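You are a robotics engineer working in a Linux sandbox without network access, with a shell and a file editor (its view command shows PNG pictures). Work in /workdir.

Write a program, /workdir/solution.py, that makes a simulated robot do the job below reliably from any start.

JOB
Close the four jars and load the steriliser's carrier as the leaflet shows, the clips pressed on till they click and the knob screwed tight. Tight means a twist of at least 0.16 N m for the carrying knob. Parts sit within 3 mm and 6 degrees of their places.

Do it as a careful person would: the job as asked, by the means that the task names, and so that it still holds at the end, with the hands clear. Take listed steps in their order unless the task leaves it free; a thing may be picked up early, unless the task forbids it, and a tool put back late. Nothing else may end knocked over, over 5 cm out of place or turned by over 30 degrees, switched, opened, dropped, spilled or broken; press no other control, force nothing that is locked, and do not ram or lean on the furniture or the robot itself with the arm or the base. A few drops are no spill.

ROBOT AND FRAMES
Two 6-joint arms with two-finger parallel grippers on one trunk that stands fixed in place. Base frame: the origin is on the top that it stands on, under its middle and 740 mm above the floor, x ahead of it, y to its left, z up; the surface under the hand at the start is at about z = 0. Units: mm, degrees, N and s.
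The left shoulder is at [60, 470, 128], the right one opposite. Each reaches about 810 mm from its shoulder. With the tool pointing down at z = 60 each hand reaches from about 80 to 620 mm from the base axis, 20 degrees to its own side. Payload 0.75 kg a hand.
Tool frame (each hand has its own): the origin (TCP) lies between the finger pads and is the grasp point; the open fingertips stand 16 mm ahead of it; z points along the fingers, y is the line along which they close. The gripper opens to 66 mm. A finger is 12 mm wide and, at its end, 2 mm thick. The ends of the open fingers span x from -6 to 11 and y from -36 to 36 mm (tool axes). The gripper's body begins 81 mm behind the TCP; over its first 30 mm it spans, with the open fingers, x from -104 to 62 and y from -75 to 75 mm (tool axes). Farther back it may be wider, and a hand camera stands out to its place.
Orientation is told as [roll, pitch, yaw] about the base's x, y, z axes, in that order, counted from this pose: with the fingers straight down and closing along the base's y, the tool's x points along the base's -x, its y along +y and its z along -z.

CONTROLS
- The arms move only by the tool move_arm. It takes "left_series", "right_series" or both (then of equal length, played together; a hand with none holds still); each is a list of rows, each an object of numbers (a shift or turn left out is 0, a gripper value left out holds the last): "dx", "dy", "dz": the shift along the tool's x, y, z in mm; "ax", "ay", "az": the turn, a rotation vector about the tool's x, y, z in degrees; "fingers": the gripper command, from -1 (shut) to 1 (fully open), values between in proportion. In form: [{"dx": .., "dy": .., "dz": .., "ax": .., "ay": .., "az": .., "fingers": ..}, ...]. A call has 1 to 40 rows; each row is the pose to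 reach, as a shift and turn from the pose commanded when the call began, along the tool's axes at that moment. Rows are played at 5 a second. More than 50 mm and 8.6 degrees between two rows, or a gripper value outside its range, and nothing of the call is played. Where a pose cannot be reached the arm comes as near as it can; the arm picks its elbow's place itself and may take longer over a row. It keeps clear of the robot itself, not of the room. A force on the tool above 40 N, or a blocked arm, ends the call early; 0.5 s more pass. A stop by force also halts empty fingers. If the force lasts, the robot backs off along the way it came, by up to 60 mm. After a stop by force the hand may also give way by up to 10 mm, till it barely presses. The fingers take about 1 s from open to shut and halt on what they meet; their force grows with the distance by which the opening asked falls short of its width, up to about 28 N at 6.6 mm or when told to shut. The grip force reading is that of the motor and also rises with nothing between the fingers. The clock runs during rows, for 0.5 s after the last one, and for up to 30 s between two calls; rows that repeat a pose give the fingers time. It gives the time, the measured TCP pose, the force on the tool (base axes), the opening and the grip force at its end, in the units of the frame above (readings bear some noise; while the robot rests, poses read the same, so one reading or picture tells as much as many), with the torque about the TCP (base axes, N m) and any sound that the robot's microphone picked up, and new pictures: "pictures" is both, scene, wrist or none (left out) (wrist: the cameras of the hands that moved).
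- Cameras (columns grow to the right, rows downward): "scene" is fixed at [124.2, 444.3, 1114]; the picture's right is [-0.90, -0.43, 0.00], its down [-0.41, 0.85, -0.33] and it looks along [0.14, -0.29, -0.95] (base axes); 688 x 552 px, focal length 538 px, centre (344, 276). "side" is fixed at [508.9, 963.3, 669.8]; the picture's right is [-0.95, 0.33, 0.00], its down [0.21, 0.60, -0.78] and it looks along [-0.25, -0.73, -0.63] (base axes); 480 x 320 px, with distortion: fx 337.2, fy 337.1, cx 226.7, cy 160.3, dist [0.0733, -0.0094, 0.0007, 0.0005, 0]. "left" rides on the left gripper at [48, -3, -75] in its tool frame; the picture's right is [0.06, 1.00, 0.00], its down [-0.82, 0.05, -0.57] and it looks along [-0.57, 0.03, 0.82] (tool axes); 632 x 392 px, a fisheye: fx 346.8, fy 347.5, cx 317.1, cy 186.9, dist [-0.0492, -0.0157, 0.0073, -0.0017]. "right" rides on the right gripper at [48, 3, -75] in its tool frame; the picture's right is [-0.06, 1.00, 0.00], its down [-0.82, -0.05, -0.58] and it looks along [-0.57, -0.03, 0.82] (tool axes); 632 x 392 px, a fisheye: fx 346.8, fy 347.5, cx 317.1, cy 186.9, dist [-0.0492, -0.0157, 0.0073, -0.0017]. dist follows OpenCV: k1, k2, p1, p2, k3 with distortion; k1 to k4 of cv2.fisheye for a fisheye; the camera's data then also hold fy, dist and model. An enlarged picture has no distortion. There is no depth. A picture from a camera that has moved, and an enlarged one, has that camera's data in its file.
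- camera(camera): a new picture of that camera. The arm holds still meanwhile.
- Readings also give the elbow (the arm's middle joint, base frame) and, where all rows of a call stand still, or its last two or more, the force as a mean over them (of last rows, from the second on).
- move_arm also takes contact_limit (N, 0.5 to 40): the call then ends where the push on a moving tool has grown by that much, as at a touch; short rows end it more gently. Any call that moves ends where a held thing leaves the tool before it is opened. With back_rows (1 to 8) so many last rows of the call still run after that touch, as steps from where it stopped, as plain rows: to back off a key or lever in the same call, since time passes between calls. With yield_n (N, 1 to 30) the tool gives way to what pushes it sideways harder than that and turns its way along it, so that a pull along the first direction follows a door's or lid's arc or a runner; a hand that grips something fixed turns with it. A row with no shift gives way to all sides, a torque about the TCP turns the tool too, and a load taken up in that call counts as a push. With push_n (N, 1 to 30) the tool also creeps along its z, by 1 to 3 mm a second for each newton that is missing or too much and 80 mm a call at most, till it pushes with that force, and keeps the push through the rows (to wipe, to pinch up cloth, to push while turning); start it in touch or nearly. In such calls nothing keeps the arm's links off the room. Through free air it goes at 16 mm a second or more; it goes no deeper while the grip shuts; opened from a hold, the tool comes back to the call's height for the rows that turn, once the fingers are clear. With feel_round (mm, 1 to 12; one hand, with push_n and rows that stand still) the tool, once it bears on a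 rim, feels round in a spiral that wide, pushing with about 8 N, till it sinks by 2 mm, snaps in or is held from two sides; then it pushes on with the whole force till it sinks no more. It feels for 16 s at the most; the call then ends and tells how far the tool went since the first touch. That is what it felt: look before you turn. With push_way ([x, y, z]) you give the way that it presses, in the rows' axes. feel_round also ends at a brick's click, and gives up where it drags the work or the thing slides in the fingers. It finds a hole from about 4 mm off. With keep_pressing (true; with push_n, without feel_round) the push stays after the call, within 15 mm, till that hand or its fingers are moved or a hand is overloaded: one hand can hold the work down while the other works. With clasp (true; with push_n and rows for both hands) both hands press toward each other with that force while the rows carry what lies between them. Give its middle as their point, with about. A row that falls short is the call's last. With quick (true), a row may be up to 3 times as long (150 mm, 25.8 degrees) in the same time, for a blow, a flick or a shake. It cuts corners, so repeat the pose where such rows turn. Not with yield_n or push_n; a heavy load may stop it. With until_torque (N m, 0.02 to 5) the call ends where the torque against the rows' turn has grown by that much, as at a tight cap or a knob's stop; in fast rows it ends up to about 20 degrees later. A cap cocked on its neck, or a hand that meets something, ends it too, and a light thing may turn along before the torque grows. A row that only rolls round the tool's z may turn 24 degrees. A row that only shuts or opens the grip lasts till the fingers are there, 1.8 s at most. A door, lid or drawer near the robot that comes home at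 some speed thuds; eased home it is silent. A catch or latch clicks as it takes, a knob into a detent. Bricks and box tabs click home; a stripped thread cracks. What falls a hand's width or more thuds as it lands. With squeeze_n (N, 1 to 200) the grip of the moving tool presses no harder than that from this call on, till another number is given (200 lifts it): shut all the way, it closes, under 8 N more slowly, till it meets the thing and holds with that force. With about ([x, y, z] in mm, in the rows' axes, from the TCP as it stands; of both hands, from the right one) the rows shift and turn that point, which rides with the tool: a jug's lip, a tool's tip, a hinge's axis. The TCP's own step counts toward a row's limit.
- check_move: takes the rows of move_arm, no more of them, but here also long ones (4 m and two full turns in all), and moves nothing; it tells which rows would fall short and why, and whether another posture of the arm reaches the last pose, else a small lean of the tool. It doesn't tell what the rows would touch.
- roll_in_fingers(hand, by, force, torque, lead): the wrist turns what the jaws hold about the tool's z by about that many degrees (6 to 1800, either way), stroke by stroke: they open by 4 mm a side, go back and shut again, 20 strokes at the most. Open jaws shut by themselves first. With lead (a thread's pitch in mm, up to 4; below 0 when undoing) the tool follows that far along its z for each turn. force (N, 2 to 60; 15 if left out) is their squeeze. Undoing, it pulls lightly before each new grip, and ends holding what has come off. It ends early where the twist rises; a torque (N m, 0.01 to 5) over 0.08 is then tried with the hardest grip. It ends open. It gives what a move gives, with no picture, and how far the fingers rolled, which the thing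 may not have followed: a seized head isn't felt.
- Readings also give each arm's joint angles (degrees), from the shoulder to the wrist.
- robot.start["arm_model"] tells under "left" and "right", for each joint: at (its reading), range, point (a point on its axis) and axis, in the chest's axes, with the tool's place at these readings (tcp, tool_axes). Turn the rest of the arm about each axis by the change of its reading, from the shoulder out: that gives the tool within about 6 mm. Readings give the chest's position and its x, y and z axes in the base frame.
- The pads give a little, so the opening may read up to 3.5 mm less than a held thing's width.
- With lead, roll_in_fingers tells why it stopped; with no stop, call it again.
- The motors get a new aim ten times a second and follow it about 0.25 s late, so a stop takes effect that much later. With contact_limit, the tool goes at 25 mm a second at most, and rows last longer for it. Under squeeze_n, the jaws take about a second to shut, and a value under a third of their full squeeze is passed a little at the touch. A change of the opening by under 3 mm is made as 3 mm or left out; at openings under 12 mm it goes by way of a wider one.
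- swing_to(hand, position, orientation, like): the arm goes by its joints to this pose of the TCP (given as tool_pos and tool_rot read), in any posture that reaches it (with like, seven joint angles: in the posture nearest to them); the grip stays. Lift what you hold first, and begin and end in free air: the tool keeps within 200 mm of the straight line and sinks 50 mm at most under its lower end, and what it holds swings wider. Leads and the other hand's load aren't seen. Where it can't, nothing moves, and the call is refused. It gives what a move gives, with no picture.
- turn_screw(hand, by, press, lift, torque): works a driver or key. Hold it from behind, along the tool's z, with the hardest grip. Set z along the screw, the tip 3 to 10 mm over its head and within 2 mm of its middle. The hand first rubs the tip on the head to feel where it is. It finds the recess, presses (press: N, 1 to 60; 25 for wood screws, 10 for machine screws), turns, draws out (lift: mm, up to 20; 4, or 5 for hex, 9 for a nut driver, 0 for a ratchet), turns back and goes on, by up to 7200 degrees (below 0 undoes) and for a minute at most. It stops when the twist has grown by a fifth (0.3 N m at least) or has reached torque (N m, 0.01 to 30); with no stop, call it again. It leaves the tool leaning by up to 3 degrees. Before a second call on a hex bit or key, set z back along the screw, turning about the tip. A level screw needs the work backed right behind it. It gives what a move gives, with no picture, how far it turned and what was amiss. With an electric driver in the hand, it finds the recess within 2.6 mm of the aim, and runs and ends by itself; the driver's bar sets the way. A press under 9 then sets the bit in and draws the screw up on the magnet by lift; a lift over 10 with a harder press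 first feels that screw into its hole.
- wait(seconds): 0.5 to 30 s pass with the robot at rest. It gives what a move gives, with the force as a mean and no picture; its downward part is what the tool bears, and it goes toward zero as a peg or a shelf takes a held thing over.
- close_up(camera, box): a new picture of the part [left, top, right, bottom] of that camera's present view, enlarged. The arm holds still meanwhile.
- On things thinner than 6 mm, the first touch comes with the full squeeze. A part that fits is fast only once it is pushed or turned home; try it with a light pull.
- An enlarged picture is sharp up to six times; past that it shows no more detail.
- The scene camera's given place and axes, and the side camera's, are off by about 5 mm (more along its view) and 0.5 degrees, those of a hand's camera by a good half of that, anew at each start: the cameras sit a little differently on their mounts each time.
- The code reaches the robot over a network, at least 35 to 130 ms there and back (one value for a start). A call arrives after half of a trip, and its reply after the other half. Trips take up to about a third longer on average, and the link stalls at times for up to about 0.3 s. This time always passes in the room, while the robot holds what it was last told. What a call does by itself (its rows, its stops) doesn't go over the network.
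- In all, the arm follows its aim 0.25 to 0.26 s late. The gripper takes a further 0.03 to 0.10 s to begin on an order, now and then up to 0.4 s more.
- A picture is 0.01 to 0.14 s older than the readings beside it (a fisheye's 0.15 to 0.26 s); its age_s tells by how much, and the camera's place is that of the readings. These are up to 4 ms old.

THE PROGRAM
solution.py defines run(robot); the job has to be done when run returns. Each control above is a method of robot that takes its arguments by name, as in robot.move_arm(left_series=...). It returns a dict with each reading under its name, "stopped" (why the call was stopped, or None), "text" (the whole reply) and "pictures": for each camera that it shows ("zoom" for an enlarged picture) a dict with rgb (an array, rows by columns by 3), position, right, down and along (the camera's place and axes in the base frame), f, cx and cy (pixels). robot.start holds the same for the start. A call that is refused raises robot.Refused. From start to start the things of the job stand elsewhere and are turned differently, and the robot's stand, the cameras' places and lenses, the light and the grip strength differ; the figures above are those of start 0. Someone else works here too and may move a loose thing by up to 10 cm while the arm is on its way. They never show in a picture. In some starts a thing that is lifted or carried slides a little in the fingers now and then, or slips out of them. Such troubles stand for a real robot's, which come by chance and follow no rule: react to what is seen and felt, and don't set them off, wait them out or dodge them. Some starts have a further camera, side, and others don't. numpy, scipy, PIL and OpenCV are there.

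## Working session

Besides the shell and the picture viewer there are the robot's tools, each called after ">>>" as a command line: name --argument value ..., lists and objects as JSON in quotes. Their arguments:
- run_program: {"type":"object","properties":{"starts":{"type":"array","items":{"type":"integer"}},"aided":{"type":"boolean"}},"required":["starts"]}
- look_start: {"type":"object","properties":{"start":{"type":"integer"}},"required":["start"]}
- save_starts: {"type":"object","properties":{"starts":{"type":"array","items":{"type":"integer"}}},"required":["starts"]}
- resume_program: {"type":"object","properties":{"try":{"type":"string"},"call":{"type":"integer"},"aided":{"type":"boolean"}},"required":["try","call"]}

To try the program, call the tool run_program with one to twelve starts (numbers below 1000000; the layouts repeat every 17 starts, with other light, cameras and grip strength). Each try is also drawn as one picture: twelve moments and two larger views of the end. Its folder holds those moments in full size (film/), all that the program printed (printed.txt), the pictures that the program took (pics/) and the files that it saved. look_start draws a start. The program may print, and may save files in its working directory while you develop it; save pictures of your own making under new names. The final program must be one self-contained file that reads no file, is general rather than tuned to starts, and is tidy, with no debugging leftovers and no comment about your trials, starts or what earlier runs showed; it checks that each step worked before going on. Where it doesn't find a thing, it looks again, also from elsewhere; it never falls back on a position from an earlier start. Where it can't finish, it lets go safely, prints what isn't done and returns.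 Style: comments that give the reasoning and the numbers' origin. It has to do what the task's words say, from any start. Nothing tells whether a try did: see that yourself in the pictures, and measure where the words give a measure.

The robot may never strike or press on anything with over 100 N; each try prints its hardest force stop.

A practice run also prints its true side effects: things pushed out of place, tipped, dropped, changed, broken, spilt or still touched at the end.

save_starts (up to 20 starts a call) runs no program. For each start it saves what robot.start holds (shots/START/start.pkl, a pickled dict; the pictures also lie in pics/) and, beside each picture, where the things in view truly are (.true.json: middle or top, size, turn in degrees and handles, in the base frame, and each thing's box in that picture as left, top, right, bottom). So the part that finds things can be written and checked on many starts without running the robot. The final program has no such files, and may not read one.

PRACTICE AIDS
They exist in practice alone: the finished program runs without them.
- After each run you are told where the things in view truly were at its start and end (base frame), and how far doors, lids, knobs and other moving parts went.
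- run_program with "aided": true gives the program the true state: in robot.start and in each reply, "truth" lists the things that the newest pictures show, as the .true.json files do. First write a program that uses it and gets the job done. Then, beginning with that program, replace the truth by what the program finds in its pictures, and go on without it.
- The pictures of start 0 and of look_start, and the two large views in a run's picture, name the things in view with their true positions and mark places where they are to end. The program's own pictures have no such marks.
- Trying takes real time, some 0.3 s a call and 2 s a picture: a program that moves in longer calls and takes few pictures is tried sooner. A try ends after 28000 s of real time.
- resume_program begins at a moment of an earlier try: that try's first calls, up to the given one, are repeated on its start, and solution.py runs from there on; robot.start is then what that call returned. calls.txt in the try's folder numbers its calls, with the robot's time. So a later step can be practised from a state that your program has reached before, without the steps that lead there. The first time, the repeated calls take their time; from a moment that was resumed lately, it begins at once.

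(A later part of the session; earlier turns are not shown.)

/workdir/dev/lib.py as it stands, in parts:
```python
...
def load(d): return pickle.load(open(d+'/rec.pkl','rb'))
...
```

>>> run_program --starts '[294,295,296,297,298,299,300,301,302,303,304,305]' --aided true

```text
start 294: the program ran to its end; ended at 2070 s after 1252 calls; force stops 0; side effects: none; picture: runs/047_start294/film.png
truly, at the start (base frame, mm): jar carrier middle [368.0, 65.0, 74.0], turned -84.0 degrees; cherry jar middle [150.0, 674.0, 25.0], turned 165.0 degrees; rubber seal middle [280.0, -137.0, 18.0], turned 179.0 degrees; glass lid middle [620.0, 37.0, 9.0], turned 156.0 degrees; bean jar middle [351.0, 425.0, 41.0], turned -17.0 degrees; rubber seal middle [279.0, -221.0, 18.0], turned 179.0 degrees; glass lid middle [319.0, 269.0, 9.0], turned 84.0 degrees; mirabelle jar middle [422.0, 273.0, 41.0], turned -107.0 degrees; rubber seal middle [278.0, -305.0, 18.0], turned 179.0 degrees; glass lid middle [462.0, 365.0, 9.0], turned 61.0 degrees; damson jar middle [222.0, 353.0, 41.0], turned -132.0 degrees; rubber seal middle [276.0, -389.0, 18.0], turned 179.0 degrees; glass lid middle [461.0, 597.0, 9.0], turned -166.0 degrees; preserving thermometer middle [548.0, -176.0, 98.0], turned -104.0 degrees; spring clip middle [605.0, -65.0, 7.0], turned 58.0 degrees; spring clip middle [412.0, -146.0, 7.0], turned -123.0 degrees
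truly, at the end (base frame, mm): jar carrier middle [368.0, 65.0, 74.0], turned -84.0 degrees; cherry jar middle [410.0, 115.0, 53.0], turned 14.0 degrees; rubber seal middle [415.0, 120.0, 92.0], turned 49.0 degrees; glass lid middle [418.0, 22.0, 95.0], turned 72.0 degrees; bean jar middle [418.0, 23.0, 53.0], turned 107.0 degrees; rubber seal middle [331.0, 18.0, 92.0], turned 51.0 degrees; glass lid middle [316.0, 108.0, 95.0], turned 61.0 degrees; mirabelle jar middle [316.0, 107.0, 53.0], turned -137.0 degrees; rubber seal middle [423.0, 19.0, 92.0], turned -39.0 degrees; glass lid middle [327.0, 13.0, 95.0], turned -8.0 degrees; damson jar middle [327.0, 14.0, 53.0], turned 159.0 degrees; rubber seal middle [320.0, 105.0, 92.0], turned -39.0 degrees; glass lid middle [411.0, 116.0, 95.0], turned -176.0 degrees; preserving thermometer middle [455.0, 74.0, 104.0], turned 6.0 degrees; spring clip middle [316.0, 107.0, 99.0], turned 94.0 degrees; spring clip middle [418.0, 23.0, 99.0], turned -84.0 degrees
Trouble: the bean jar is not where it was
The jars are closed and the carrier is loaded.

start 295: the program ran to its end; ended at 1777 s after 1105 calls; force stops 0; side effects: none; picture: runs/047_start295/film.png
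truly, at the start (base frame, mm): jar carrier middle [345.0, 53.0, 74.0], turned -91.0 degrees; cherry jar middle [299.0, 354.0, 41.0], turned -152.0 degrees; rubber seal middle [213.0, -152.0, 18.0], turned 179.0 degrees; glass lid middle [371.0, 255.0, 9.0], turned -108.0 degrees; bean jar middle [549.0, 51.0, 41.0], turned -37.0 degrees; rubber seal middle [211.0, -236.0, 18.0], turned 179.0 degrees; glass lid middle [57.0, 232.0, 9.0], turned 67.0 degrees; mirabelle jar middle [440.0, 542.0, 41.0], turned 118.0 degrees; rubber seal middle [209.0, -320.0, 18.0], turned 179.0 degrees; glass lid middle [397.0, 444.0, 9.0], turned 46.0 degrees; damson jar middle [174.0, 166.0, 41.0], turned 165.0 degrees; rubber seal middle [207.0, -404.0, 18.0], turned 179.0 degrees; glass lid middle [303.0, 503.0, 9.0], turned -166.0 degrees; preserving thermometer middle [591.0, -75.0, 98.0], turned -104.0 degrees; spring clip middle [165.0, -36.0, 7.0], turned 128.0 degrees; spring clip middle [378.0, -176.0, 7.0], turned 5.0 degrees
truly, at the end (base frame, mm): jar carrier middle [344.0, 53.0, 74.0], turned -91.0 degrees; cherry jar middle [391.0, 99.0, 53.0], turned -106.0 degrees; rubber seal middle [395.0, 102.0, 92.0], turned 44.0 degrees; glass lid middle [391.0, 100.0, 95.0], turned -76.0 degrees; bean jar middle [390.0, 5.0, 53.0], turned -46.0 degrees; rubber seal middle [301.0, 96.0, 92.0], turned -43.0 degrees; glass lid middle [391.0, 5.0, 95.0], turned -9.0 degrees; mirabelle jar middle [298.0, 100.0, 53.0], turned 62.0 degrees; rubber seal middle [393.0, 2.0, 92.0], turned -45.0 degrees; glass lid middle [298.0, 6.0, 95.0], turned -47.0 degrees; damson jar middle [297.0, 6.0, 53.0], turned 130.0 degrees; rubber seal middle [301.0, 9.0, 92.0], turned 44.0 degrees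; glass lid middle [298.0, 100.0, 95.0], turned 135.0 degrees; preserving thermometer middle [433.0, 52.0, 104.0], turned -76.0 degrees; spring clip middle [391.0, 99.0, 99.0], turned -91.0 degrees; spring clip middle [297.0, 6.0, 99.0], turned 90.0 degrees
The jars are closed and the carrier is loaded.

start 296: the program ran to its end; ended at 1836 s after 1117 calls; force stops 0; side effects: none; picture: runs/047_start296/film.png
truly, at the start (base frame, mm): jar carrier middle [410.0, 13.0, 74.0], turned -92.0 degrees; cherry jar middle [451.0, 220.0, 41.0], turned -63.0 degrees; rubber seal middle [272.0, -196.0, 18.0], turned 180.0 degrees; glass lid middle [345.0, 290.0, 9.0], turned -140.0 degrees; bean jar middle [441.0, 322.0, 41.0], turned -76.0 degrees; rubber seal middle [272.0, -280.0, 18.0], turned 180.0 degrees; glass lid middle [187.0, 123.0, 9.0], turned -138.0 degrees; mirabelle jar middle [465.0, 499.0, 41.0], turned -134.0 degrees; rubber seal middle [271.0, -364.0, 18.0], turned 180.0 degrees; glass lid middle [207.0, 214.0, 9.0], turned 3.0 degrees; damson jar middle [594.0, 17.0, 41.0], turned 108.0 degrees; rubber seal middle [271.0, -448.0, 18.0], turned 180.0 degrees; glass lid middle [340.0, 182.0, 9.0], turned 79.0 degrees; preserving thermometer middle [618.0, -137.0, 98.0], turned -91.0 degrees; spring clip middle [698.0, -325.0, 7.0], turned -66.0 degrees; spring clip middle [179.0, 20.0, 7.0], turned -126.0 degrees
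truly, at the end (base frame, mm): jar carrier middle [323.0, -6.0, 74.0], turned -99.0 degrees; cherry jar middle [376.0, 33.0, 53.0], turned -23.0 degrees; rubber seal middle [275.0, -41.0, 92.0], turned 36.0 degrees; glass lid middle [285.0, 47.0, 95.0], turned -163.0 degrees; bean jar middle [363.0, -59.0, 53.0], turned 75.0 degrees; rubber seal middle [287.0, 44.0, 92.0], turned -54.0 degrees; glass lid middle [363.0, -58.0, 95.0], turned -116.0 degrees; mirabelle jar middle [284.0, 47.0, 53.0], turned 162.0 degrees; rubber seal middle [367.0, -63.0, 92.0], turned -55.0 degrees; glass lid middle [271.0, -44.0, 95.0], turned 113.0 degrees; damson jar middle [271.0, -45.0, 53.0], turned 145.0 degrees; rubber seal middle [380.0, 36.0, 92.0], turned 36.0 degrees; glass lid middle [376.0, 32.0, 95.0], turned 114.0 degrees; preserving thermometer middle [410.0, -19.0, 104.0], turned -40.0 degrees; spring clip middle [271.0, -45.0, 99.0], turned 82.0 degrees; spring clip middle [363.0, -59.0, 99.0], turned -99.0 degrees
Trouble: the left camera's views of the carrier do not agree
The jars are closed and the carrier is loaded.

start 297: the program ran to its end; ended at 1802 s after 1148 calls; force stops 0; side effects: none; picture: runs/047_start297/film.png
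truly, at the start (base frame, mm): jar carrier middle [383.0, 57.0, 74.0], turned -91.0 degrees; cherry jar middle [469.0, 519.0, 41.0], turned -87.0 degrees; rubber seal middle [276.0, -128.0, 18.0], turned -175.0 degrees; glass lid middle [412.0, 399.0, 9.0], turned -86.0 degrees; bean jar middle [423.0, 282.0, 41.0], turned 55.0 degrees; rubber seal middle [284.0, -211.0, 18.0], turned -175.0 degrees; glass lid middle [518.0, 291.0, 9.0], turned 82.0 degrees; mirabelle jar middle [449.0, 602.0, 41.0], turned 95.0 degrees; rubber seal middle [292.0, -295.0, 18.0], turned -175.0 degrees; glass lid middle [200.0, 119.0, 9.0], turned 47.0 degrees; damson jar middle [206.0, 286.0, 41.0], turned -2.0 degrees; rubber seal middle [300.0, -379.0, 18.0], turned -175.0 degrees; glass lid middle [317.0, 529.0, 9.0], turned 64.0 degrees; preserving thermometer middle [554.0, -121.0, 98.0], turned -90.0 degrees; spring clip middle [433.0, -124.0, 7.0], turned 35.0 degrees; spring clip middle [154.0, -23.0, 7.0], turned -81.0 degrees
truly, at the end (base frame, mm): jar carrier middle [382.0, 57.0, 74.0], turned -91.0 degrees; cherry jar middle [430.0, 102.0, 53.0], turned -87.0 degrees; rubber seal middle [342.0, 102.0, 92.0], turned -43.0 degrees; glass lid middle [337.0, 10.0, 95.0], turned -163.0 degrees; bean jar middle [428.0, 10.0, 53.0], turned -47.0 degrees; rubber seal middle [340.0, 13.0, 92.0], turned 44.0 degrees; glass lid middle [338.0, 104.0, 95.0], turned 53.0 degrees; mirabelle jar middle [337.0, 104.0, 53.0], turned 2.0 degrees; rubber seal middle [433.0, 6.0, 92.0], turned -46.0 degrees; glass lid middle [430.0, 102.0, 95.0], turned 108.0 degrees; damson jar middle [336.0, 10.0, 53.0], turned -117.0 degrees; rubber seal middle [434.0, 105.0, 92.0], turned 44.0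 degrees; glass lid middle [428.0, 10.0, 95.0], turned -102.0 degrees; preserving thermometer middle [471.0, 56.0, 104.0], turned -1.0 degrees; spring clip middle [336.0, 10.0, 99.0], turned 89.0 degrees; spring clip middle [337.0, 104.0, 99.0], turned 90.0 degrees
Trouble: the damson jar is not where it was
The jars are closed and the carrier is loaded.

start 298: the program ran to its end; ended at 1798 s after 1110 calls; force stops 0; side effects: none; picture: runs/047_start298/film.png
truly, at the start (base frame, mm): jar carrier middle [390.0, 50.0, 74.0], turned -90.0 degrees; cherry jar middle [424.0, 514.0, 41.0], turned -162.0 degrees; rubber seal middle [197.0, -14.0, 18.0], turned 176.0 degrees; glass lid middle [312.0, 224.0, 9.0], turned -161.0 degrees; bean jar middle [148.0, 192.0, 41.0], turned -8.0 degrees; rubber seal middle [191.0, -97.0, 18.0], turned 176.0 degrees; glass lid middle [514.0, 219.0, 9.0], turned -99.0 degrees; mirabelle jar middle [518.0, 326.0, 41.0], turned 26.0 degrees; rubber seal middle [185.0, -181.0, 18.0], turned 176.0 degrees; glass lid middle [206.0, 99.0, 9.0], turned -119.0 degrees; damson jar middle [361.0, 337.0, 41.0], turned -62.0 degrees; rubber seal middle [180.0, -265.0, 18.0], turned 176.0 degrees; glass lid middle [526.0, 462.0, 9.0], turned 52.0 degrees; preserving thermometer middle [555.0, -122.0, 98.0], turned -101.0 degrees; spring clip middle [618.0, 49.0, 7.0], turned -179.0 degrees; spring clip middle [644.0, -17.0, 7.0], turned 5.0 degrees
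truly, at the end (base frame, mm): jar carrier middle [390.0, 50.0, 74.0], turned -90.0 degrees; cherry jar middle [436.0, 97.0, 53.0], turned 93.0 degrees; rubber seal middle [441.0, 100.0, 92.0], turned 43.0 degrees; glass lid middle [345.0, 3.0, 95.0], turned 155.0 degrees; bean jar middle [436.0, 2.0, 53.0], turned -155.0 degrees; rubber seal middle [348.0, 93.0, 92.0], turned -45.0 degrees; glass lid middle [344.0, 96.0, 95.0], turned -128.0 degrees; mirabelle jar middle [344.0, 96.0, 53.0], turned -20.0 degrees; rubber seal middle [349.0, 7.0, 92.0], turned 45.0 degrees; glass lid middle [436.0, 2.0, 95.0], turned -119.0 degrees; damson jar middle [344.0, 4.0, 53.0], turned -138.0 degrees; rubber seal middle [439.0, -1.0, 92.0], turned -45.0 degrees; glass lid middle [436.0, 98.0, 95.0], turned 48.0 degrees; preserving thermometer middle [479.0, 50.0, 104.0], turned -99.0 degrees; spring clip middle [436.0, 97.0, 99.0], turned 90.0 degrees; spring clip middle [344.0, 96.0, 99.0], turned 90.0 degrees
Trouble: the mirabelle jar is not where it was
The jars are closed and the carrier is loaded.

start 299: the program ran to its end; ended at 1700 s after 1018 calls; force stops 0; side effects: none; picture: runs/047_start299/film.png
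truly, at the start (base frame, mm): jar carrier middle [340.0, 0.0, 74.0], turned -90.0 degrees; cherry jar middle [364.0, 402.0, 41.0], turned 56.0 degrees; rubber seal middle [243.0, -190.0, 18.0], turned 178.0 degrees; glass lid middle [162.0, 120.0, 9.0], turned 128.0 degrees; bean jar middle [141.0, 217.0, 41.0], turned 41.0 degrees; rubber seal middle [241.0, -274.0, 18.0], turned 178.0 degrees; glass lid middle [308.0, 555.0, 9.0], turned 176.0 degrees; mirabelle jar middle [479.0, 512.0, 41.0], turned 149.0 degrees; rubber seal middle [238.0, -358.0, 18.0], turned 178.0 degrees; glass lid middle [415.0, 209.0, 9.0], turned -156.0 degrees; damson jar middle [514.0, -41.0, 41.0], turned -107.0 degrees; rubber seal middle [236.0, -442.0, 18.0], turned 178.0 degrees; glass lid middle [162.0, 340.0, 9.0], turned 170.0 degrees; preserving thermometer middle [357.0, -196.0, 98.0], turned -107.0 degrees; spring clip middle [87.0, -129.0, 7.0], turned 161.0 degrees; spring clip middle [410.0, -314.0, 7.0], turned -117.0 degrees
truly, at the end (base frame, mm): jar carrier middle [339.0, 0.0, 74.0], turned -89.0 degrees; cherry jar middle [385.0, 46.0, 53.0], turned -34.0 degrees; rubber seal middle [391.0, -51.0, 92.0], turned -45.0 degrees; glass lid middle [387.0, -46.0, 95.0], turned 130.0 degrees; bean jar middle [387.0, -46.0, 53.0], turned -112.0 degrees; rubber seal middle [294.0, 42.0, 92.0], turned -45.0 degrees; glass lid middle [385.0, 46.0, 95.0], turned 160.0 degrees; mirabelle jar middle [291.0, 45.0, 53.0], turned 79.0 degrees; rubber seal middle [298.0, -43.0, 92.0], turned 45.0 degrees; glass lid middle [291.0, 45.0, 95.0], turned 174.0 degrees; damson jar middle [294.0, -47.0, 53.0], turned -155.0 degrees; rubber seal middle [389.0, 49.0, 92.0], turned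 45.0 degrees; glass lid middle [295.0, -48.0, 95.0], turned -87.0 degrees; preserving thermometer middle [427.0, 2.0, 104.0], turned -121.0 degrees; spring clip middle [291.0, 45.0, 99.0], turned 90.0 degrees; spring clip middle [387.0, -46.0, 99.0], turned -89.0 degrees
The jars are closed and the carrier is loaded.

start 300: the program ran to its end; ended at 1797 s after 1138 calls; force stops 0; side effects: none; picture: runs/047_start300/film.png
truly, at the start (base frame, mm): jar carrier middle [390.0, -50.0, 74.0], turned -90.0 degrees; cherry jar middle [285.0, 204.0, 41.0], turned 57.0 degrees; rubber seal middle [195.0, -242.0, 18.0], turned -169.0 degrees; glass lid middle [187.0, -109.0, 9.0], turned 163.0 degrees; bean jar middle [325.0, 102.0, 41.0], turned -92.0 degrees; rubber seal middle [211.0, -325.0, 18.0], turned -169.0 degrees; glass lid middle [351.0, 435.0, 9.0], turned -137.0 degrees; mirabelle jar middle [207.0, 348.0, 41.0], turned -136.0 degrees; rubber seal middle [227.0, -407.0, 18.0], turned -169.0 degrees; glass lid middle [428.0, 152.0, 9.0], turned -131.0 degrees; damson jar middle [447.0, 255.0, 41.0], turned 152.0 degrees; rubber seal middle [243.0, -490.0, 18.0], turned -169.0 degrees; glass lid middle [159.0, 45.0, 9.0], turned 54.0 degrees; preserving thermometer middle [581.0, -211.0, 98.0], turned -120.0 degrees; spring clip middle [627.0, -89.0, 7.0], turned 13.0 degrees; spring clip middle [615.0, -320.0, 7.0], turned -162.0 degrees
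truly, at the end (base frame, mm): jar carrier middle [390.0, -50.0, 74.0], turned -90.0 degrees; cherry jar middle [437.0, -5.0, 53.0], turned -169.0 degrees; rubber seal middle [441.0, -101.0, 92.0], turned -45.0 degrees; glass lid middle [437.0, -97.0, 95.0], turned 175.0 degrees; bean jar middle [437.0, -97.0, 53.0], turned -59.0 degrees; rubber seal middle [348.0, -93.0, 92.0], turned 45.0 degrees; glass lid middle [438.0, -5.0, 95.0], turned -33.0 degrees; mirabelle jar middle [342.0, -3.0, 53.0], turned -128.0 degrees; rubber seal middle [441.0, -1.0, 92.0], turned 45.0 degrees; glass lid middle [342.0, -4.0, 95.0], turned -101.0 degrees; damson jar middle [344.0, -97.0, 53.0], turned 32.0 degrees; rubber seal middle [346.0, -7.0, 92.0], turned -46.0 degrees; glass lid middle [344.0, -96.0, 95.0], turned 37.0 degrees; preserving thermometer middle [478.0, -50.0, 104.0], turned -110.0 degrees; spring clip middle [437.0, -97.0, 99.0], turned -90.0 degrees; spring clip middle [344.0, -97.0, 99.0], turned 91.0 degrees
Trouble: the seal lies otherwise than was planned for
The jars are closed and the carrier is loaded.

start 301: the program ran to its end; ended at 1806 s after 929 calls; force stops 0; side effects: carrier seal on the floor; picture: runs/047_start301/film.png
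truly, at the start (base frame, mm): jar carrier middle [343.0, 39.0, 74.0], turned -1.0 degrees; cherry jar middle [442.0, 546.0, 41.0], turned 7.0 degrees; rubber seal middle [280.0, -140.0, 18.0], turned -179.0 degrees; glass lid middle [543.0, -72.0, 9.0], turned -2.0 degrees; bean jar middle [461.0, 317.0, 41.0], turned -91.0 degrees; rubber seal middle [281.0, -223.0, 18.0], turned -179.0 degrees; glass lid middle [120.0, 300.0, 9.0], turned 149.0 degrees; mirabelle jar middle [536.0, 223.0, 41.0], turned -59.0 degrees; rubber seal middle [283.0, -307.0, 18.0], turned -179.0 degrees; glass lid middle [403.0, 220.0, 9.0], turned 28.0 degrees; damson jar middle [322.0, 330.0, 41.0], turned 22.0 degrees; rubber seal middle [284.0, -391.0, 18.0], turned -179.0 degrees; glass lid middle [267.0, 499.0, 9.0], turned -9.0 degrees; preserving thermometer middle [533.0, -165.0, 98.0], turned -88.0 degrees; spring clip middle [615.0, 8.0, 7.0], turned 164.0 degrees; spring clip middle [113.0, -121.0, 7.0], turned -75.0 degrees
truly, at the end (base frame, mm): jar carrier middle [343.0, 39.0, 74.0], turned -1.0 degrees; cherry jar middle [298.0, 86.0, 53.0], turned -61.0 degrees; rubber seal middle [299.0, -4.0, 92.0], turned 44.0 degrees; glass lid middle [543.0, -72.0, 9.0], turned -2.0 degrees; bean jar middle [389.0, 85.0, 53.0], turned 177.0 degrees; rubber seal middle [394.0, 89.0, 92.0], turned 44.0 degrees; glass lid middle [120.0, 300.0, 9.0], turned 149.0 degrees; mirabelle jar middle [295.0, -8.0, 53.0], turned -137.0 degrees; rubber seal middle [384.0, -5.0, 92.0], turned 134.0 degrees; glass lid middle [403.0, 220.0, 9.0], turned 28.0 degrees; damson jar middle [388.0, -8.0, 53.0], turned 35.0 degrees; rubber seal middle [-1504.0, 410.0, -715.0], turned 146.0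 degrees; glass lid middle [267.0, 499.0, 9.0], turned -9.0 degrees; preserving thermometer middle [533.0, -165.0, 98.0], turned -88.0 degrees; spring clip middle [615.0, 8.0, 7.0], turned 164.0 degrees; spring clip middle [113.0, -121.0, 7.0], turned -75.0 degrees
Trouble: the seal is not where it was
Trouble: the seal is not where it was
Trouble: the seal is not where it was
Gave up: no seal is to be found
Not done: seal not in place (1); lid not in place (4); clip not in place (4); knob not in place (1); thermometer not in place (1); knob not tight

start 302: the program ran to its end; ended at 1830 s after 1139 calls; force stops 0; side effects: none; picture: runs/047_start302/film.png
truly, at the start (base frame, mm): jar carrier middle [390.0, 50.0, 74.0], turned -90.0 degrees; cherry jar middle [442.0, 525.0, 41.0], turned -126.0 degrees; rubber seal middle [271.0, -117.0, 18.0], turned -177.0 degrees; glass lid middle [428.0, 320.0, 9.0], turned 131.0 degrees; bean jar middle [428.0, 223.0, 41.0], turned -35.0 degrees; rubber seal middle [274.0, -201.0, 18.0], turned -177.0 degrees; glass lid middle [202.0, 509.0, 9.0], turned -125.0 degrees; mirabelle jar middle [128.0, 240.0, 41.0], turned 91.0 degrees; rubber seal middle [278.0, -285.0, 18.0], turned -177.0 degrees; glass lid middle [301.0, 302.0, 9.0], turned 179.0 degrees; damson jar middle [426.0, 415.0, 41.0], turned -84.0 degrees; rubber seal middle [282.0, -369.0, 18.0], turned -177.0 degrees; glass lid middle [222.0, 198.0, 9.0], turned 167.0 degrees; preserving thermometer middle [396.0, -172.0, 98.0], turned -99.0 degrees; spring clip middle [650.0, -128.0, 7.0], turned -135.0 degrees; spring clip middle [600.0, 12.0, 7.0], turned -116.0 degrees
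truly, at the end (base frame, mm): jar carrier middle [390.0, 50.0, 74.0], turned -90.0 degrees; cherry jar middle [436.0, 97.0, 53.0], turned -124.0 degrees; rubber seal middle [440.0, 100.0, 92.0], turned 45.0 degrees; glass lid middle [436.0, 97.0, 95.0], turned 146.0 degrees; bean jar middle [436.0, 3.0, 53.0], turned 144.0 degrees; rubber seal middle [348.0, 7.0, 92.0], turned 45.0 degrees; glass lid middle [436.0, 3.0, 95.0], turned 25.0 degrees; mirabelle jar middle [343.0, 98.0, 53.0], turned 106.0 degrees; rubber seal middle [440.0, -1.0, 92.0], turned -46.0 degrees; glass lid middle [343.0, 98.0, 95.0], turned 148.0 degrees; damson jar middle [344.0, 3.0, 53.0], turned 173.0 degrees; rubber seal middle [346.0, 94.0, 92.0], turned -45.0 degrees; glass lid middle [344.0, 3.0, 95.0], turned 138.0 degrees; preserving thermometer middle [478.0, 50.0, 104.0], turned -143.0 degrees; spring clip middle [343.0, 98.0, 99.0], turned 89.0 degrees; spring clip middle [436.0, 97.0, 99.0], turned 90.0 degrees
The jars are closed and the carrier is loaded.

start 303: the program ran to its end; ended at 1825 s after 1132 calls; force stops 0; side effects: none; picture: runs/047_start303/film.png
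truly, at the start (base frame, mm): jar carrier middle [327.0, -4.0, 74.0], turned -93.0 degrees; cherry jar middle [54.0, 149.0, 41.0], turned 1.0 degrees; rubber seal middle [240.0, -174.0, 18.0], turned -180.0 degrees; glass lid middle [433.0, 244.0, 9.0], turned -58.0 degrees; bean jar middle [344.0, 197.0, 41.0], turned -10.0 degrees; rubber seal middle [240.0, -258.0, 18.0], turned -180.0 degrees; glass lid middle [269.0, 406.0, 9.0], turned -175.0 degrees; mirabelle jar middle [467.0, 470.0, 41.0], turned -119.0 degrees; rubber seal middle [240.0, -342.0, 18.0], turned -180.0 degrees; glass lid middle [83.0, 331.0, 9.0], turned -11.0 degrees; damson jar middle [316.0, 320.0, 41.0], turned 19.0 degrees; rubber seal middle [240.0, -426.0, 18.0], turned -180.0 degrees; glass lid middle [255.0, 199.0, 9.0], turned -150.0 degrees; preserving thermometer middle [347.0, -280.0, 98.0], turned -86.0 degrees; spring clip middle [597.0, -32.0, 7.0], turned 8.0 degrees; spring clip middle [73.0, -163.0, 7.0], turned -157.0 degrees
truly, at the end (base frame, mm): jar carrier middle [327.0, -4.0, 74.0], turned -93.0 degrees; cherry jar middle [375.0, 40.0, 53.0], turned -4.0 degrees; rubber seal middle [286.0, 41.0, 92.0], turned -48.0 degrees; glass lid middle [375.0, 40.0, 95.0], turned -137.0 degrees; bean jar middle [372.0, -54.0, 53.0], turned -152.0 degrees; rubber seal middle [283.0, -46.0, 92.0], turned 41.0 degrees; glass lid middle [278.0, -50.0, 95.0], turned -146.0 degrees; mirabelle jar middle [283.0, 44.0, 53.0], turned 178.0 degrees; rubber seal middle [376.0, -58.0, 92.0], turned -47.0 degrees; glass lid middle [372.0, -54.0, 95.0], turned -149.0 degrees; damson jar middle [278.0, -49.0, 53.0], turned -135.0 degrees; rubber seal middle [378.0, 44.0, 92.0],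 turned 42.0 degrees; glass lid middle [283.0, 44.0, 95.0], turned -151.0 degrees; preserving thermometer middle [415.0, -8.0, 104.0], turned -41.0 degrees; spring clip middle [372.0, -54.0, 99.0], turned -92.0 degrees; spring clip middle [283.0, 44.0, 99.0], turned 88.0 degrees
Trouble: the clip is not where it was
The jars are closed and the carrier is loaded.

start 304: the program ran to its end; ended at 1814 s after 1107 calls; force stops 0; side effects: none; picture: runs/047_start304/film.png
truly, at the start (base frame, mm): jar carrier middle [420.0, -49.0, 74.0], turned -91.0 degrees; cherry jar middle [220.0, 66.0, 41.0], turned 126.0 degrees; rubber seal middle [201.0, -246.0, 18.0], turned -164.0 degrees; glass lid middle [313.0, 187.0, 9.0], turned -174.0 degrees; bean jar middle [223.0, -35.0, 41.0], turned 2.0 degrees; rubber seal middle [224.0, -327.0, 18.0], turned -164.0 degrees; glass lid middle [425.0, 517.0, 9.0], turned 27.0 degrees; mirabelle jar middle [216.0, 215.0, 41.0], turned 41.0 degrees; rubber seal middle [247.0, -408.0, 18.0], turned -164.0 degrees; glass lid middle [494.0, 225.0, 9.0], turned 12.0 degrees; damson jar middle [402.0, 307.0, 41.0], turned 91.0 degrees; rubber seal middle [270.0, -489.0, 18.0], turned -164.0 degrees; glass lid middle [244.0, 323.0, 9.0], turned -92.0 degrees; preserving thermometer middle [542.0, -304.0, 98.0], turned -96.0 degrees; spring clip middle [574.0, -104.0, 7.0], turned -111.0 degrees; spring clip middle [234.0, -112.0, 7.0], turned 175.0 degrees
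truly, at the end (base frame, mm): jar carrier middle [420.0, -49.0, 74.0], turned -91.0 degrees; cherry jar middle [466.0, -3.0, 53.0], turned -125.0 degrees; rubber seal middle [470.0, -102.0, 92.0], turned -46.0 degrees; glass lid middle [467.0, -98.0, 95.0], turned -145.0 degrees; bean jar middle [466.0, -97.0, 53.0], turned 13.0 degrees; rubber seal middle [376.0, -6.0, 92.0], turned -47.0 degrees; glass lid middle [372.0, -95.0, 95.0], turned 133.0 degrees; mirabelle jar middle [373.0, -3.0, 53.0], turned 91.0 degrees; rubber seal middle [470.0, 1.0, 92.0], turned 42.0 degrees; glass lid middle [373.0, -3.0, 95.0], turned 12.0 degrees; damson jar middle [373.0, -96.0, 53.0], turned -151.0 degrees; rubber seal middle [377.0, -92.0, 92.0], turned 44.0 degrees; glass lid middle [466.0, -3.0, 95.0], turned 42.0 degrees; preserving thermometer middle [509.0, -50.0, 104.0], turned -52.0 degrees; spring clip middle [466.0, -97.0, 99.0], turned -91.0 degrees; spring clip middle [373.0, -3.0, 99.0], turned 89.0 degrees
The jars are closed and the carrier is loaded.

start 305: the program ran to its end; ended at 2084 s after 1256 calls; force stops 0; side effects: none; picture: runs/047_start305/film.png
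truly, at the start (base frame, mm): jar carrier middle [372.0, 24.0, 74.0], turned -74.0 degrees; cherry jar middle [461.0, 507.0, 41.0], turned -172.0 degrees; rubber seal middle [236.0, -193.0, 18.0], turned -178.0 degrees; glass lid middle [142.0, 43.0, 9.0], turned 118.0 degrees; bean jar middle [447.0, 224.0, 41.0], turned 40.0 degrees; rubber seal middle [238.0, -277.0, 18.0], turned -178.0 degrees; glass lid middle [299.0, 252.0, 9.0], turned 12.0 degrees; mirabelle jar middle [152.0, 335.0, 41.0], turned 40.0 degrees; rubber seal middle [240.0, -361.0, 18.0], turned -178.0 degrees; glass lid middle [126.0, 201.0, 9.0], turned -18.0 degrees; damson jar middle [454.0, 400.0, 41.0], turned 60.0 degrees; rubber seal middle [243.0, -445.0, 18.0], turned -178.0 degrees; glass lid middle [342.0, 365.0, 9.0], turned -32.0 degrees; preserving thermometer middle [576.0, -114.0, 98.0], turned -130.0 degrees; spring clip middle [23.0, -301.0, 7.0], turned -40.0 degrees; spring clip middle [551.0, -239.0, 7.0], turned 67.0 degrees
truly, at the end (base frame, mm): jar carrier middle [371.0, 24.0, 74.0], turned -74.0 degrees; cherry jar middle [403.0, 82.0, 53.0], turned -155.0 degrees; rubber seal middle [342.0, -30.0, 92.0], turned 61.0 degrees; glass lid middle [340.0, -34.0, 95.0], turned 105.0 degrees; bean jar middle [430.0, -9.0, 53.0], turned 168.0 degrees; rubber seal middle [319.0, 53.0, 92.0], turned -29.0 degrees; glass lid middle [315.0, 55.0, 95.0], turned 0.0 degrees; mirabelle jar middle [314.0, 55.0, 53.0], turned 86.0 degrees; rubber seal middle [434.0, -12.0, 92.0], turned -28.0 degrees; glass lid middle [430.0, -9.0, 95.0], turned 116.0 degrees; damson jar middle [340.0, -35.0, 53.0], turned -10.0 degrees; rubber seal middle [406.0, 86.0, 92.0], turned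 60.0 degrees; glass lid middle [403.0, 81.0, 95.0], turned -105.0 degrees; preserving thermometer middle [456.0, 49.0, 104.0], turned -129.0 degrees; spring clip middle [314.0, 55.0, 99.0], turned 105.0 degrees; spring clip middle [340.0, -35.0, 99.0], turned 106.0 degrees
Trouble: the left arm was stopped: stopped in row 4 (left hand): the held thing left the tool; the commanded pose is now the measured one
Trouble: the cherry jar is not where it was
Trouble: the mirabelle jar is not where it was
Trouble: the left arm was stopped: stopped in row 6 (left hand): the held thing left the tool; the commanded pose is now the measured one
Trouble: the damson jar is not where it was
Trouble: the clip sits askew
Trouble: the clip hangs askew
The jars are closed and the carrier is loaded.
```

```bash
cd /workdir; cat > dev/L.sh <<'E'
#!/bin/bash
# usage: dev/L.sh run lo hi [width]
awk -v a=$2 -v b=$3 '{n=substr($1,2)+0} n>=a&&n<=b' /workdir/runs/$1/out.txt | grep -v "cal \|settle\|scores" | cut -c1-${4:-160}
E
chmod +x dev/L.sh; grep -n "TROUBLE" runs/047_start301/out.txt | cut -c1-150; N=$(grep -m1 TROUBLE runs/047_start301/out.txt | tr -d '[' | cut -d] -f1); dev/L.sh 047_start301 $((N-45)) $((N+25))
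```

```text
227:[307] TROUBLE the seal is not where it was ['  File "solution.py", line 2186, in look_at', '           ~~~~~~~~~~~~^^^^^^^^^^^^^^^^^^^^^^^^^^^^^',
365:[550] TROUBLE the seal is not where it was ['  File "solution.py", line 2186, in look_at', '           ~~~~~~~~~~~~^^^^^^^^^^^^^^^^^^^^^^^^^^^^^',
460:[730] TROUBLE the seal is not where it was ['  File "solution.py", line 2475, in fetch', '    ~~~~~~~~~^^^^^^^^^^^^^^^^^^^^^^^^', '    raise Lost(
[262] measure seal moved [ 0.21 -0.   -0.32  0.09 -0.01 -0.11] score 0.98 seen 0.91
[262] LET GO seal [ 0.28 -0.37  1.63] -0.4721944800001836 0.45147101879496154
[262]    truth rubber seal [299.0, -4.0, 93.0] 44.0 1 [91.0, 95.0]
[269]   press [0.26 1.07 0.85] [3.9, 6.8, 12.2] None None
[270]   press [0.32 1.3  0.42] [0.1, 0.3, 17.6] None None
[271]   press [0.33 1.03 0.31] [3.9, 7.2, 30.0] None None
[275] measure seal moved [ 0.07 -0.22 -0.92 -0.36  0.26  0.08] score 0.98 seen 0.98
[275] PRESSED [ 0.18 -0.58  0.71] -0.3906307068005219 0.07776988995828206
[275]    truth rubber seal [299.0, -4.0, 92.0] 44.0 0 [90.0, 94.0]
[275] PLACED seal [ 0.18 -0.58  0.71] -0.3906307068005219 0.07776988995828206 t 470.5
[275]    truth rubber seal [299.0, -4.0, 92.0] 44.0 0 [90.0, 94.0]
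[275] plan [('right', 35, 0, [388.0, 3.0])] 1.72
[279] measure seal moved [-0.21  0.51 -0.98 -0.26  0.14  0.13] score 0.96 seen 0.76
[284] measure seal moved [-0.15 -0.24  0.1   0.05 -0.03 -0.05] score 0.96 seen 0.77
[285]   in 8 [-0.28  0.57  0.4 ]
[286]   in 0 [ 0.46 -0.63  1.03]
[287] gripped 4.8 33.5 skew [0. 0.]
[288]   lift [-0.86  0.49 -0.25]
[290] in hand seal [-1.55 -0.33 -0.15  0.02 -0.43  1.37] score 0.96 seen 0.62 open 4.8 slide [ 0.22 -0.32  0.67  0.02 -0.61  1.37]
[294] measure damson jar moved [ 0.62  0.69  0.58  0.1  -0.17  0.2 ] score 0.80 seen 0.45
[297] in hand seal [ 0.06 -0.04 -0.09 -0.04 -0.06 -0.11] score 0.95 seen 0.62 open 4.6 slide [ 0.24 -0.37  0.59 -0.02 -0.67  1.26]
[300]   down 5.0 [-0.07 -0.34  4.34] [2.5, 2.9, 4.0] None None
[305] measure seal moved [-4.22 -1.61 -2.1  -0.11 -0.23  0.08] score 0.07 seen 1.00
[307] measure seal moved [ 14.14 -12.55   2.07   0.14  -0.01   5.85] score 0.10 seen 0.75
[307] TROUBLE the seal is not where it was ['  File "solution.py", line 2186, in look_at', '           ~~~~~~~~~~~~^^^^^^^^^^^^^^^^^^^^^^^^^^^^^', '    raise Lo
[311] look_around [387.1    5.03   0.  ] ['seal']
[312] SURPRISE [ 0.09 -0.97  2.17  0.19 -1.33  0.26] [-52.    37.97  32.24 -15.38 103.76 -65.58]
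[314]   found seal []
[320] EXAMINE seal [387.1    5.03  93.48] {0, 90, 12} [] score 0.11 [356.88   6.08  91.3    0.02   0.2  -15.18] 0.1960885664145581
[320]    truth rubber seal [299.0, -4.0, 92.0] 44.0 0 [90.0, 94.0]
[320] EXAMINE seal [387.1    5.03  93.48] {0, 90, 12} [14, 30] score 0.12 [361.06 -11.23 103.89  20.86  25.27  10.26] 32.726029570204204
[320]    truth rubber seal [299.0, -4.0, 92.0] 44.0 0 [90.0, 94.0]
```

```bash
cd /workdir && python3 - <<'E'
import pickle,numpy as np
st,calls,_=pickle.load(open('runs/047_start301/rec.pkl','rb'))
for i in range(295,313):
    n,k,r=calls[i]
    if 'right_tool_pos' not in r: print(i+1,n);continue
    s=[(t['centre'],t['tilt']) for t in r.get('truth') or [] if 'seal' in t['name']]
    rows=k.get('right_series')
    print(i+1,n,len(rows) if rows else '',rows[0].get('fingers','') if rows else '',r['t'],r['right_tool_pos'],r['right_tool_rot'],r['right_wrist_force'],r['right_grip_width'],r.get('heard') or '',[x for x in s if x[0][1]>-100 and x[0]!=[299,-4,92]])
E
sed -n '/^def wall/,/^HANDLING/p' src/i_plan.py | head -90; python3 mont.py /tmp/m.png 3 0.6 runs/047_start301/v0297* runs/047_start301/v0305* runs/047_start301/v0307*
```

```text
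296 wait   498.6 [383.8, -32.6, 116.4] [2.1, 2.5, -13.6] [10.6, 13.3, 2.6] 4.6  [([386.0, -7.0, 101.0], 1)]
297 close_up
298 swing_to   499.8 [381.6, -29.4, 125.2] [2.5, 1.9, -13.5] [0.2, 0.1, -5.4] 4.6  [([384.0, -4.0, 110.0], 1)]
299 swing_to   500.6 [383.5, -31.2, 113.9] [2.5, 2.9, -13.6] [2.3, 2.0, 4.2] 4.6  [([386.0, -5.0, 99.0], 0)]
300 swing_to   501.4 [383.3, -31.4, 111.1] [2.4, 3.0, -13.6] [2.5, 2.9, 4.0] 4.6  [([386.0, -5.0, 96.0], 1)]
301 move_arm 3 -0.43939393939393945 503.1 [385.2, -33.7, 109.9] [2.2, 3.0, -13.8] [-5.3, -9.8, 1.8] 18.2  [([373.0, -12.0, 91.0], 32)]
302 move_arm 8  505.3 [385.4, -33.3, 137.6] [2.3, 2.9, -13.5] [-10.8, -14.8, -5.0] 18.6  [([357.0, -64.0, 24.0], 136)]
303 move_arm 5  507.4 [362.3, -59.6, 222.9] [2.8, 2.3, -13.1] [5.2, 7.2, -1.3] 18.6  [([357.0, -67.0, 22.0], 141)]
304 wait   508.4 [362.2, -59.6, 223.3] [2.8, 2.3, -13.0] [4.6, 6.3, -1.4] 18.6  [([357.0, -67.0, 22.0], 141)]
305 close_up
306 wait   509.7 [362.3, -59.7, 223.8] [2.9, 2.3, -13.0] [5.0, 5.7, -0.5] 18.6  [([357.0, -67.0, 22.0], 141)]
307 close_up
308 move_arm 14  513.4 [165.9, -336.0, 273.5] [-0.2, 0.1, 51.9] [3.7, 2.4, 5.7] 18.6  [([357.0, -67.0, 22.0], 141)]
309 move_arm 13  516.5 [211.0, -542.3, 279.0] [0.3, -0.8, -25.4] [-0.7, 1.0, -2.0] 18.6  [([357.0, -67.0, 22.0], 141)]
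310 move_arm 12  519.5 [61.1, -640.6, 280.7] [0.2, -1.0, -90.1] [0.7, -3.7, 1.7] 18.6  [([357.0, -67.0, 22.0], 141)]
311 move_arm   523.5 [61.1, -640.3, 280.6] [0.2, -0.9, -90.1] [0.4, -2.3, 1.6] 18.6  [([357.0, -67.0, 22.0], 141)]
312 move_arm   527.7 [60.9, -640.0, 280.5] [0.2, -0.9, -90.1] [0.1, -2.9, 0.9] 18.6  [([357.0, -67.0, 22.0], 141)]
313 wait   528.7 [60.9, -639.9, 280.5] [0.2, -0.9, -90.1] [1.8, -2.3, 1.4] 18.6  [([357.0, -67.0, 22.0], 141)]
```

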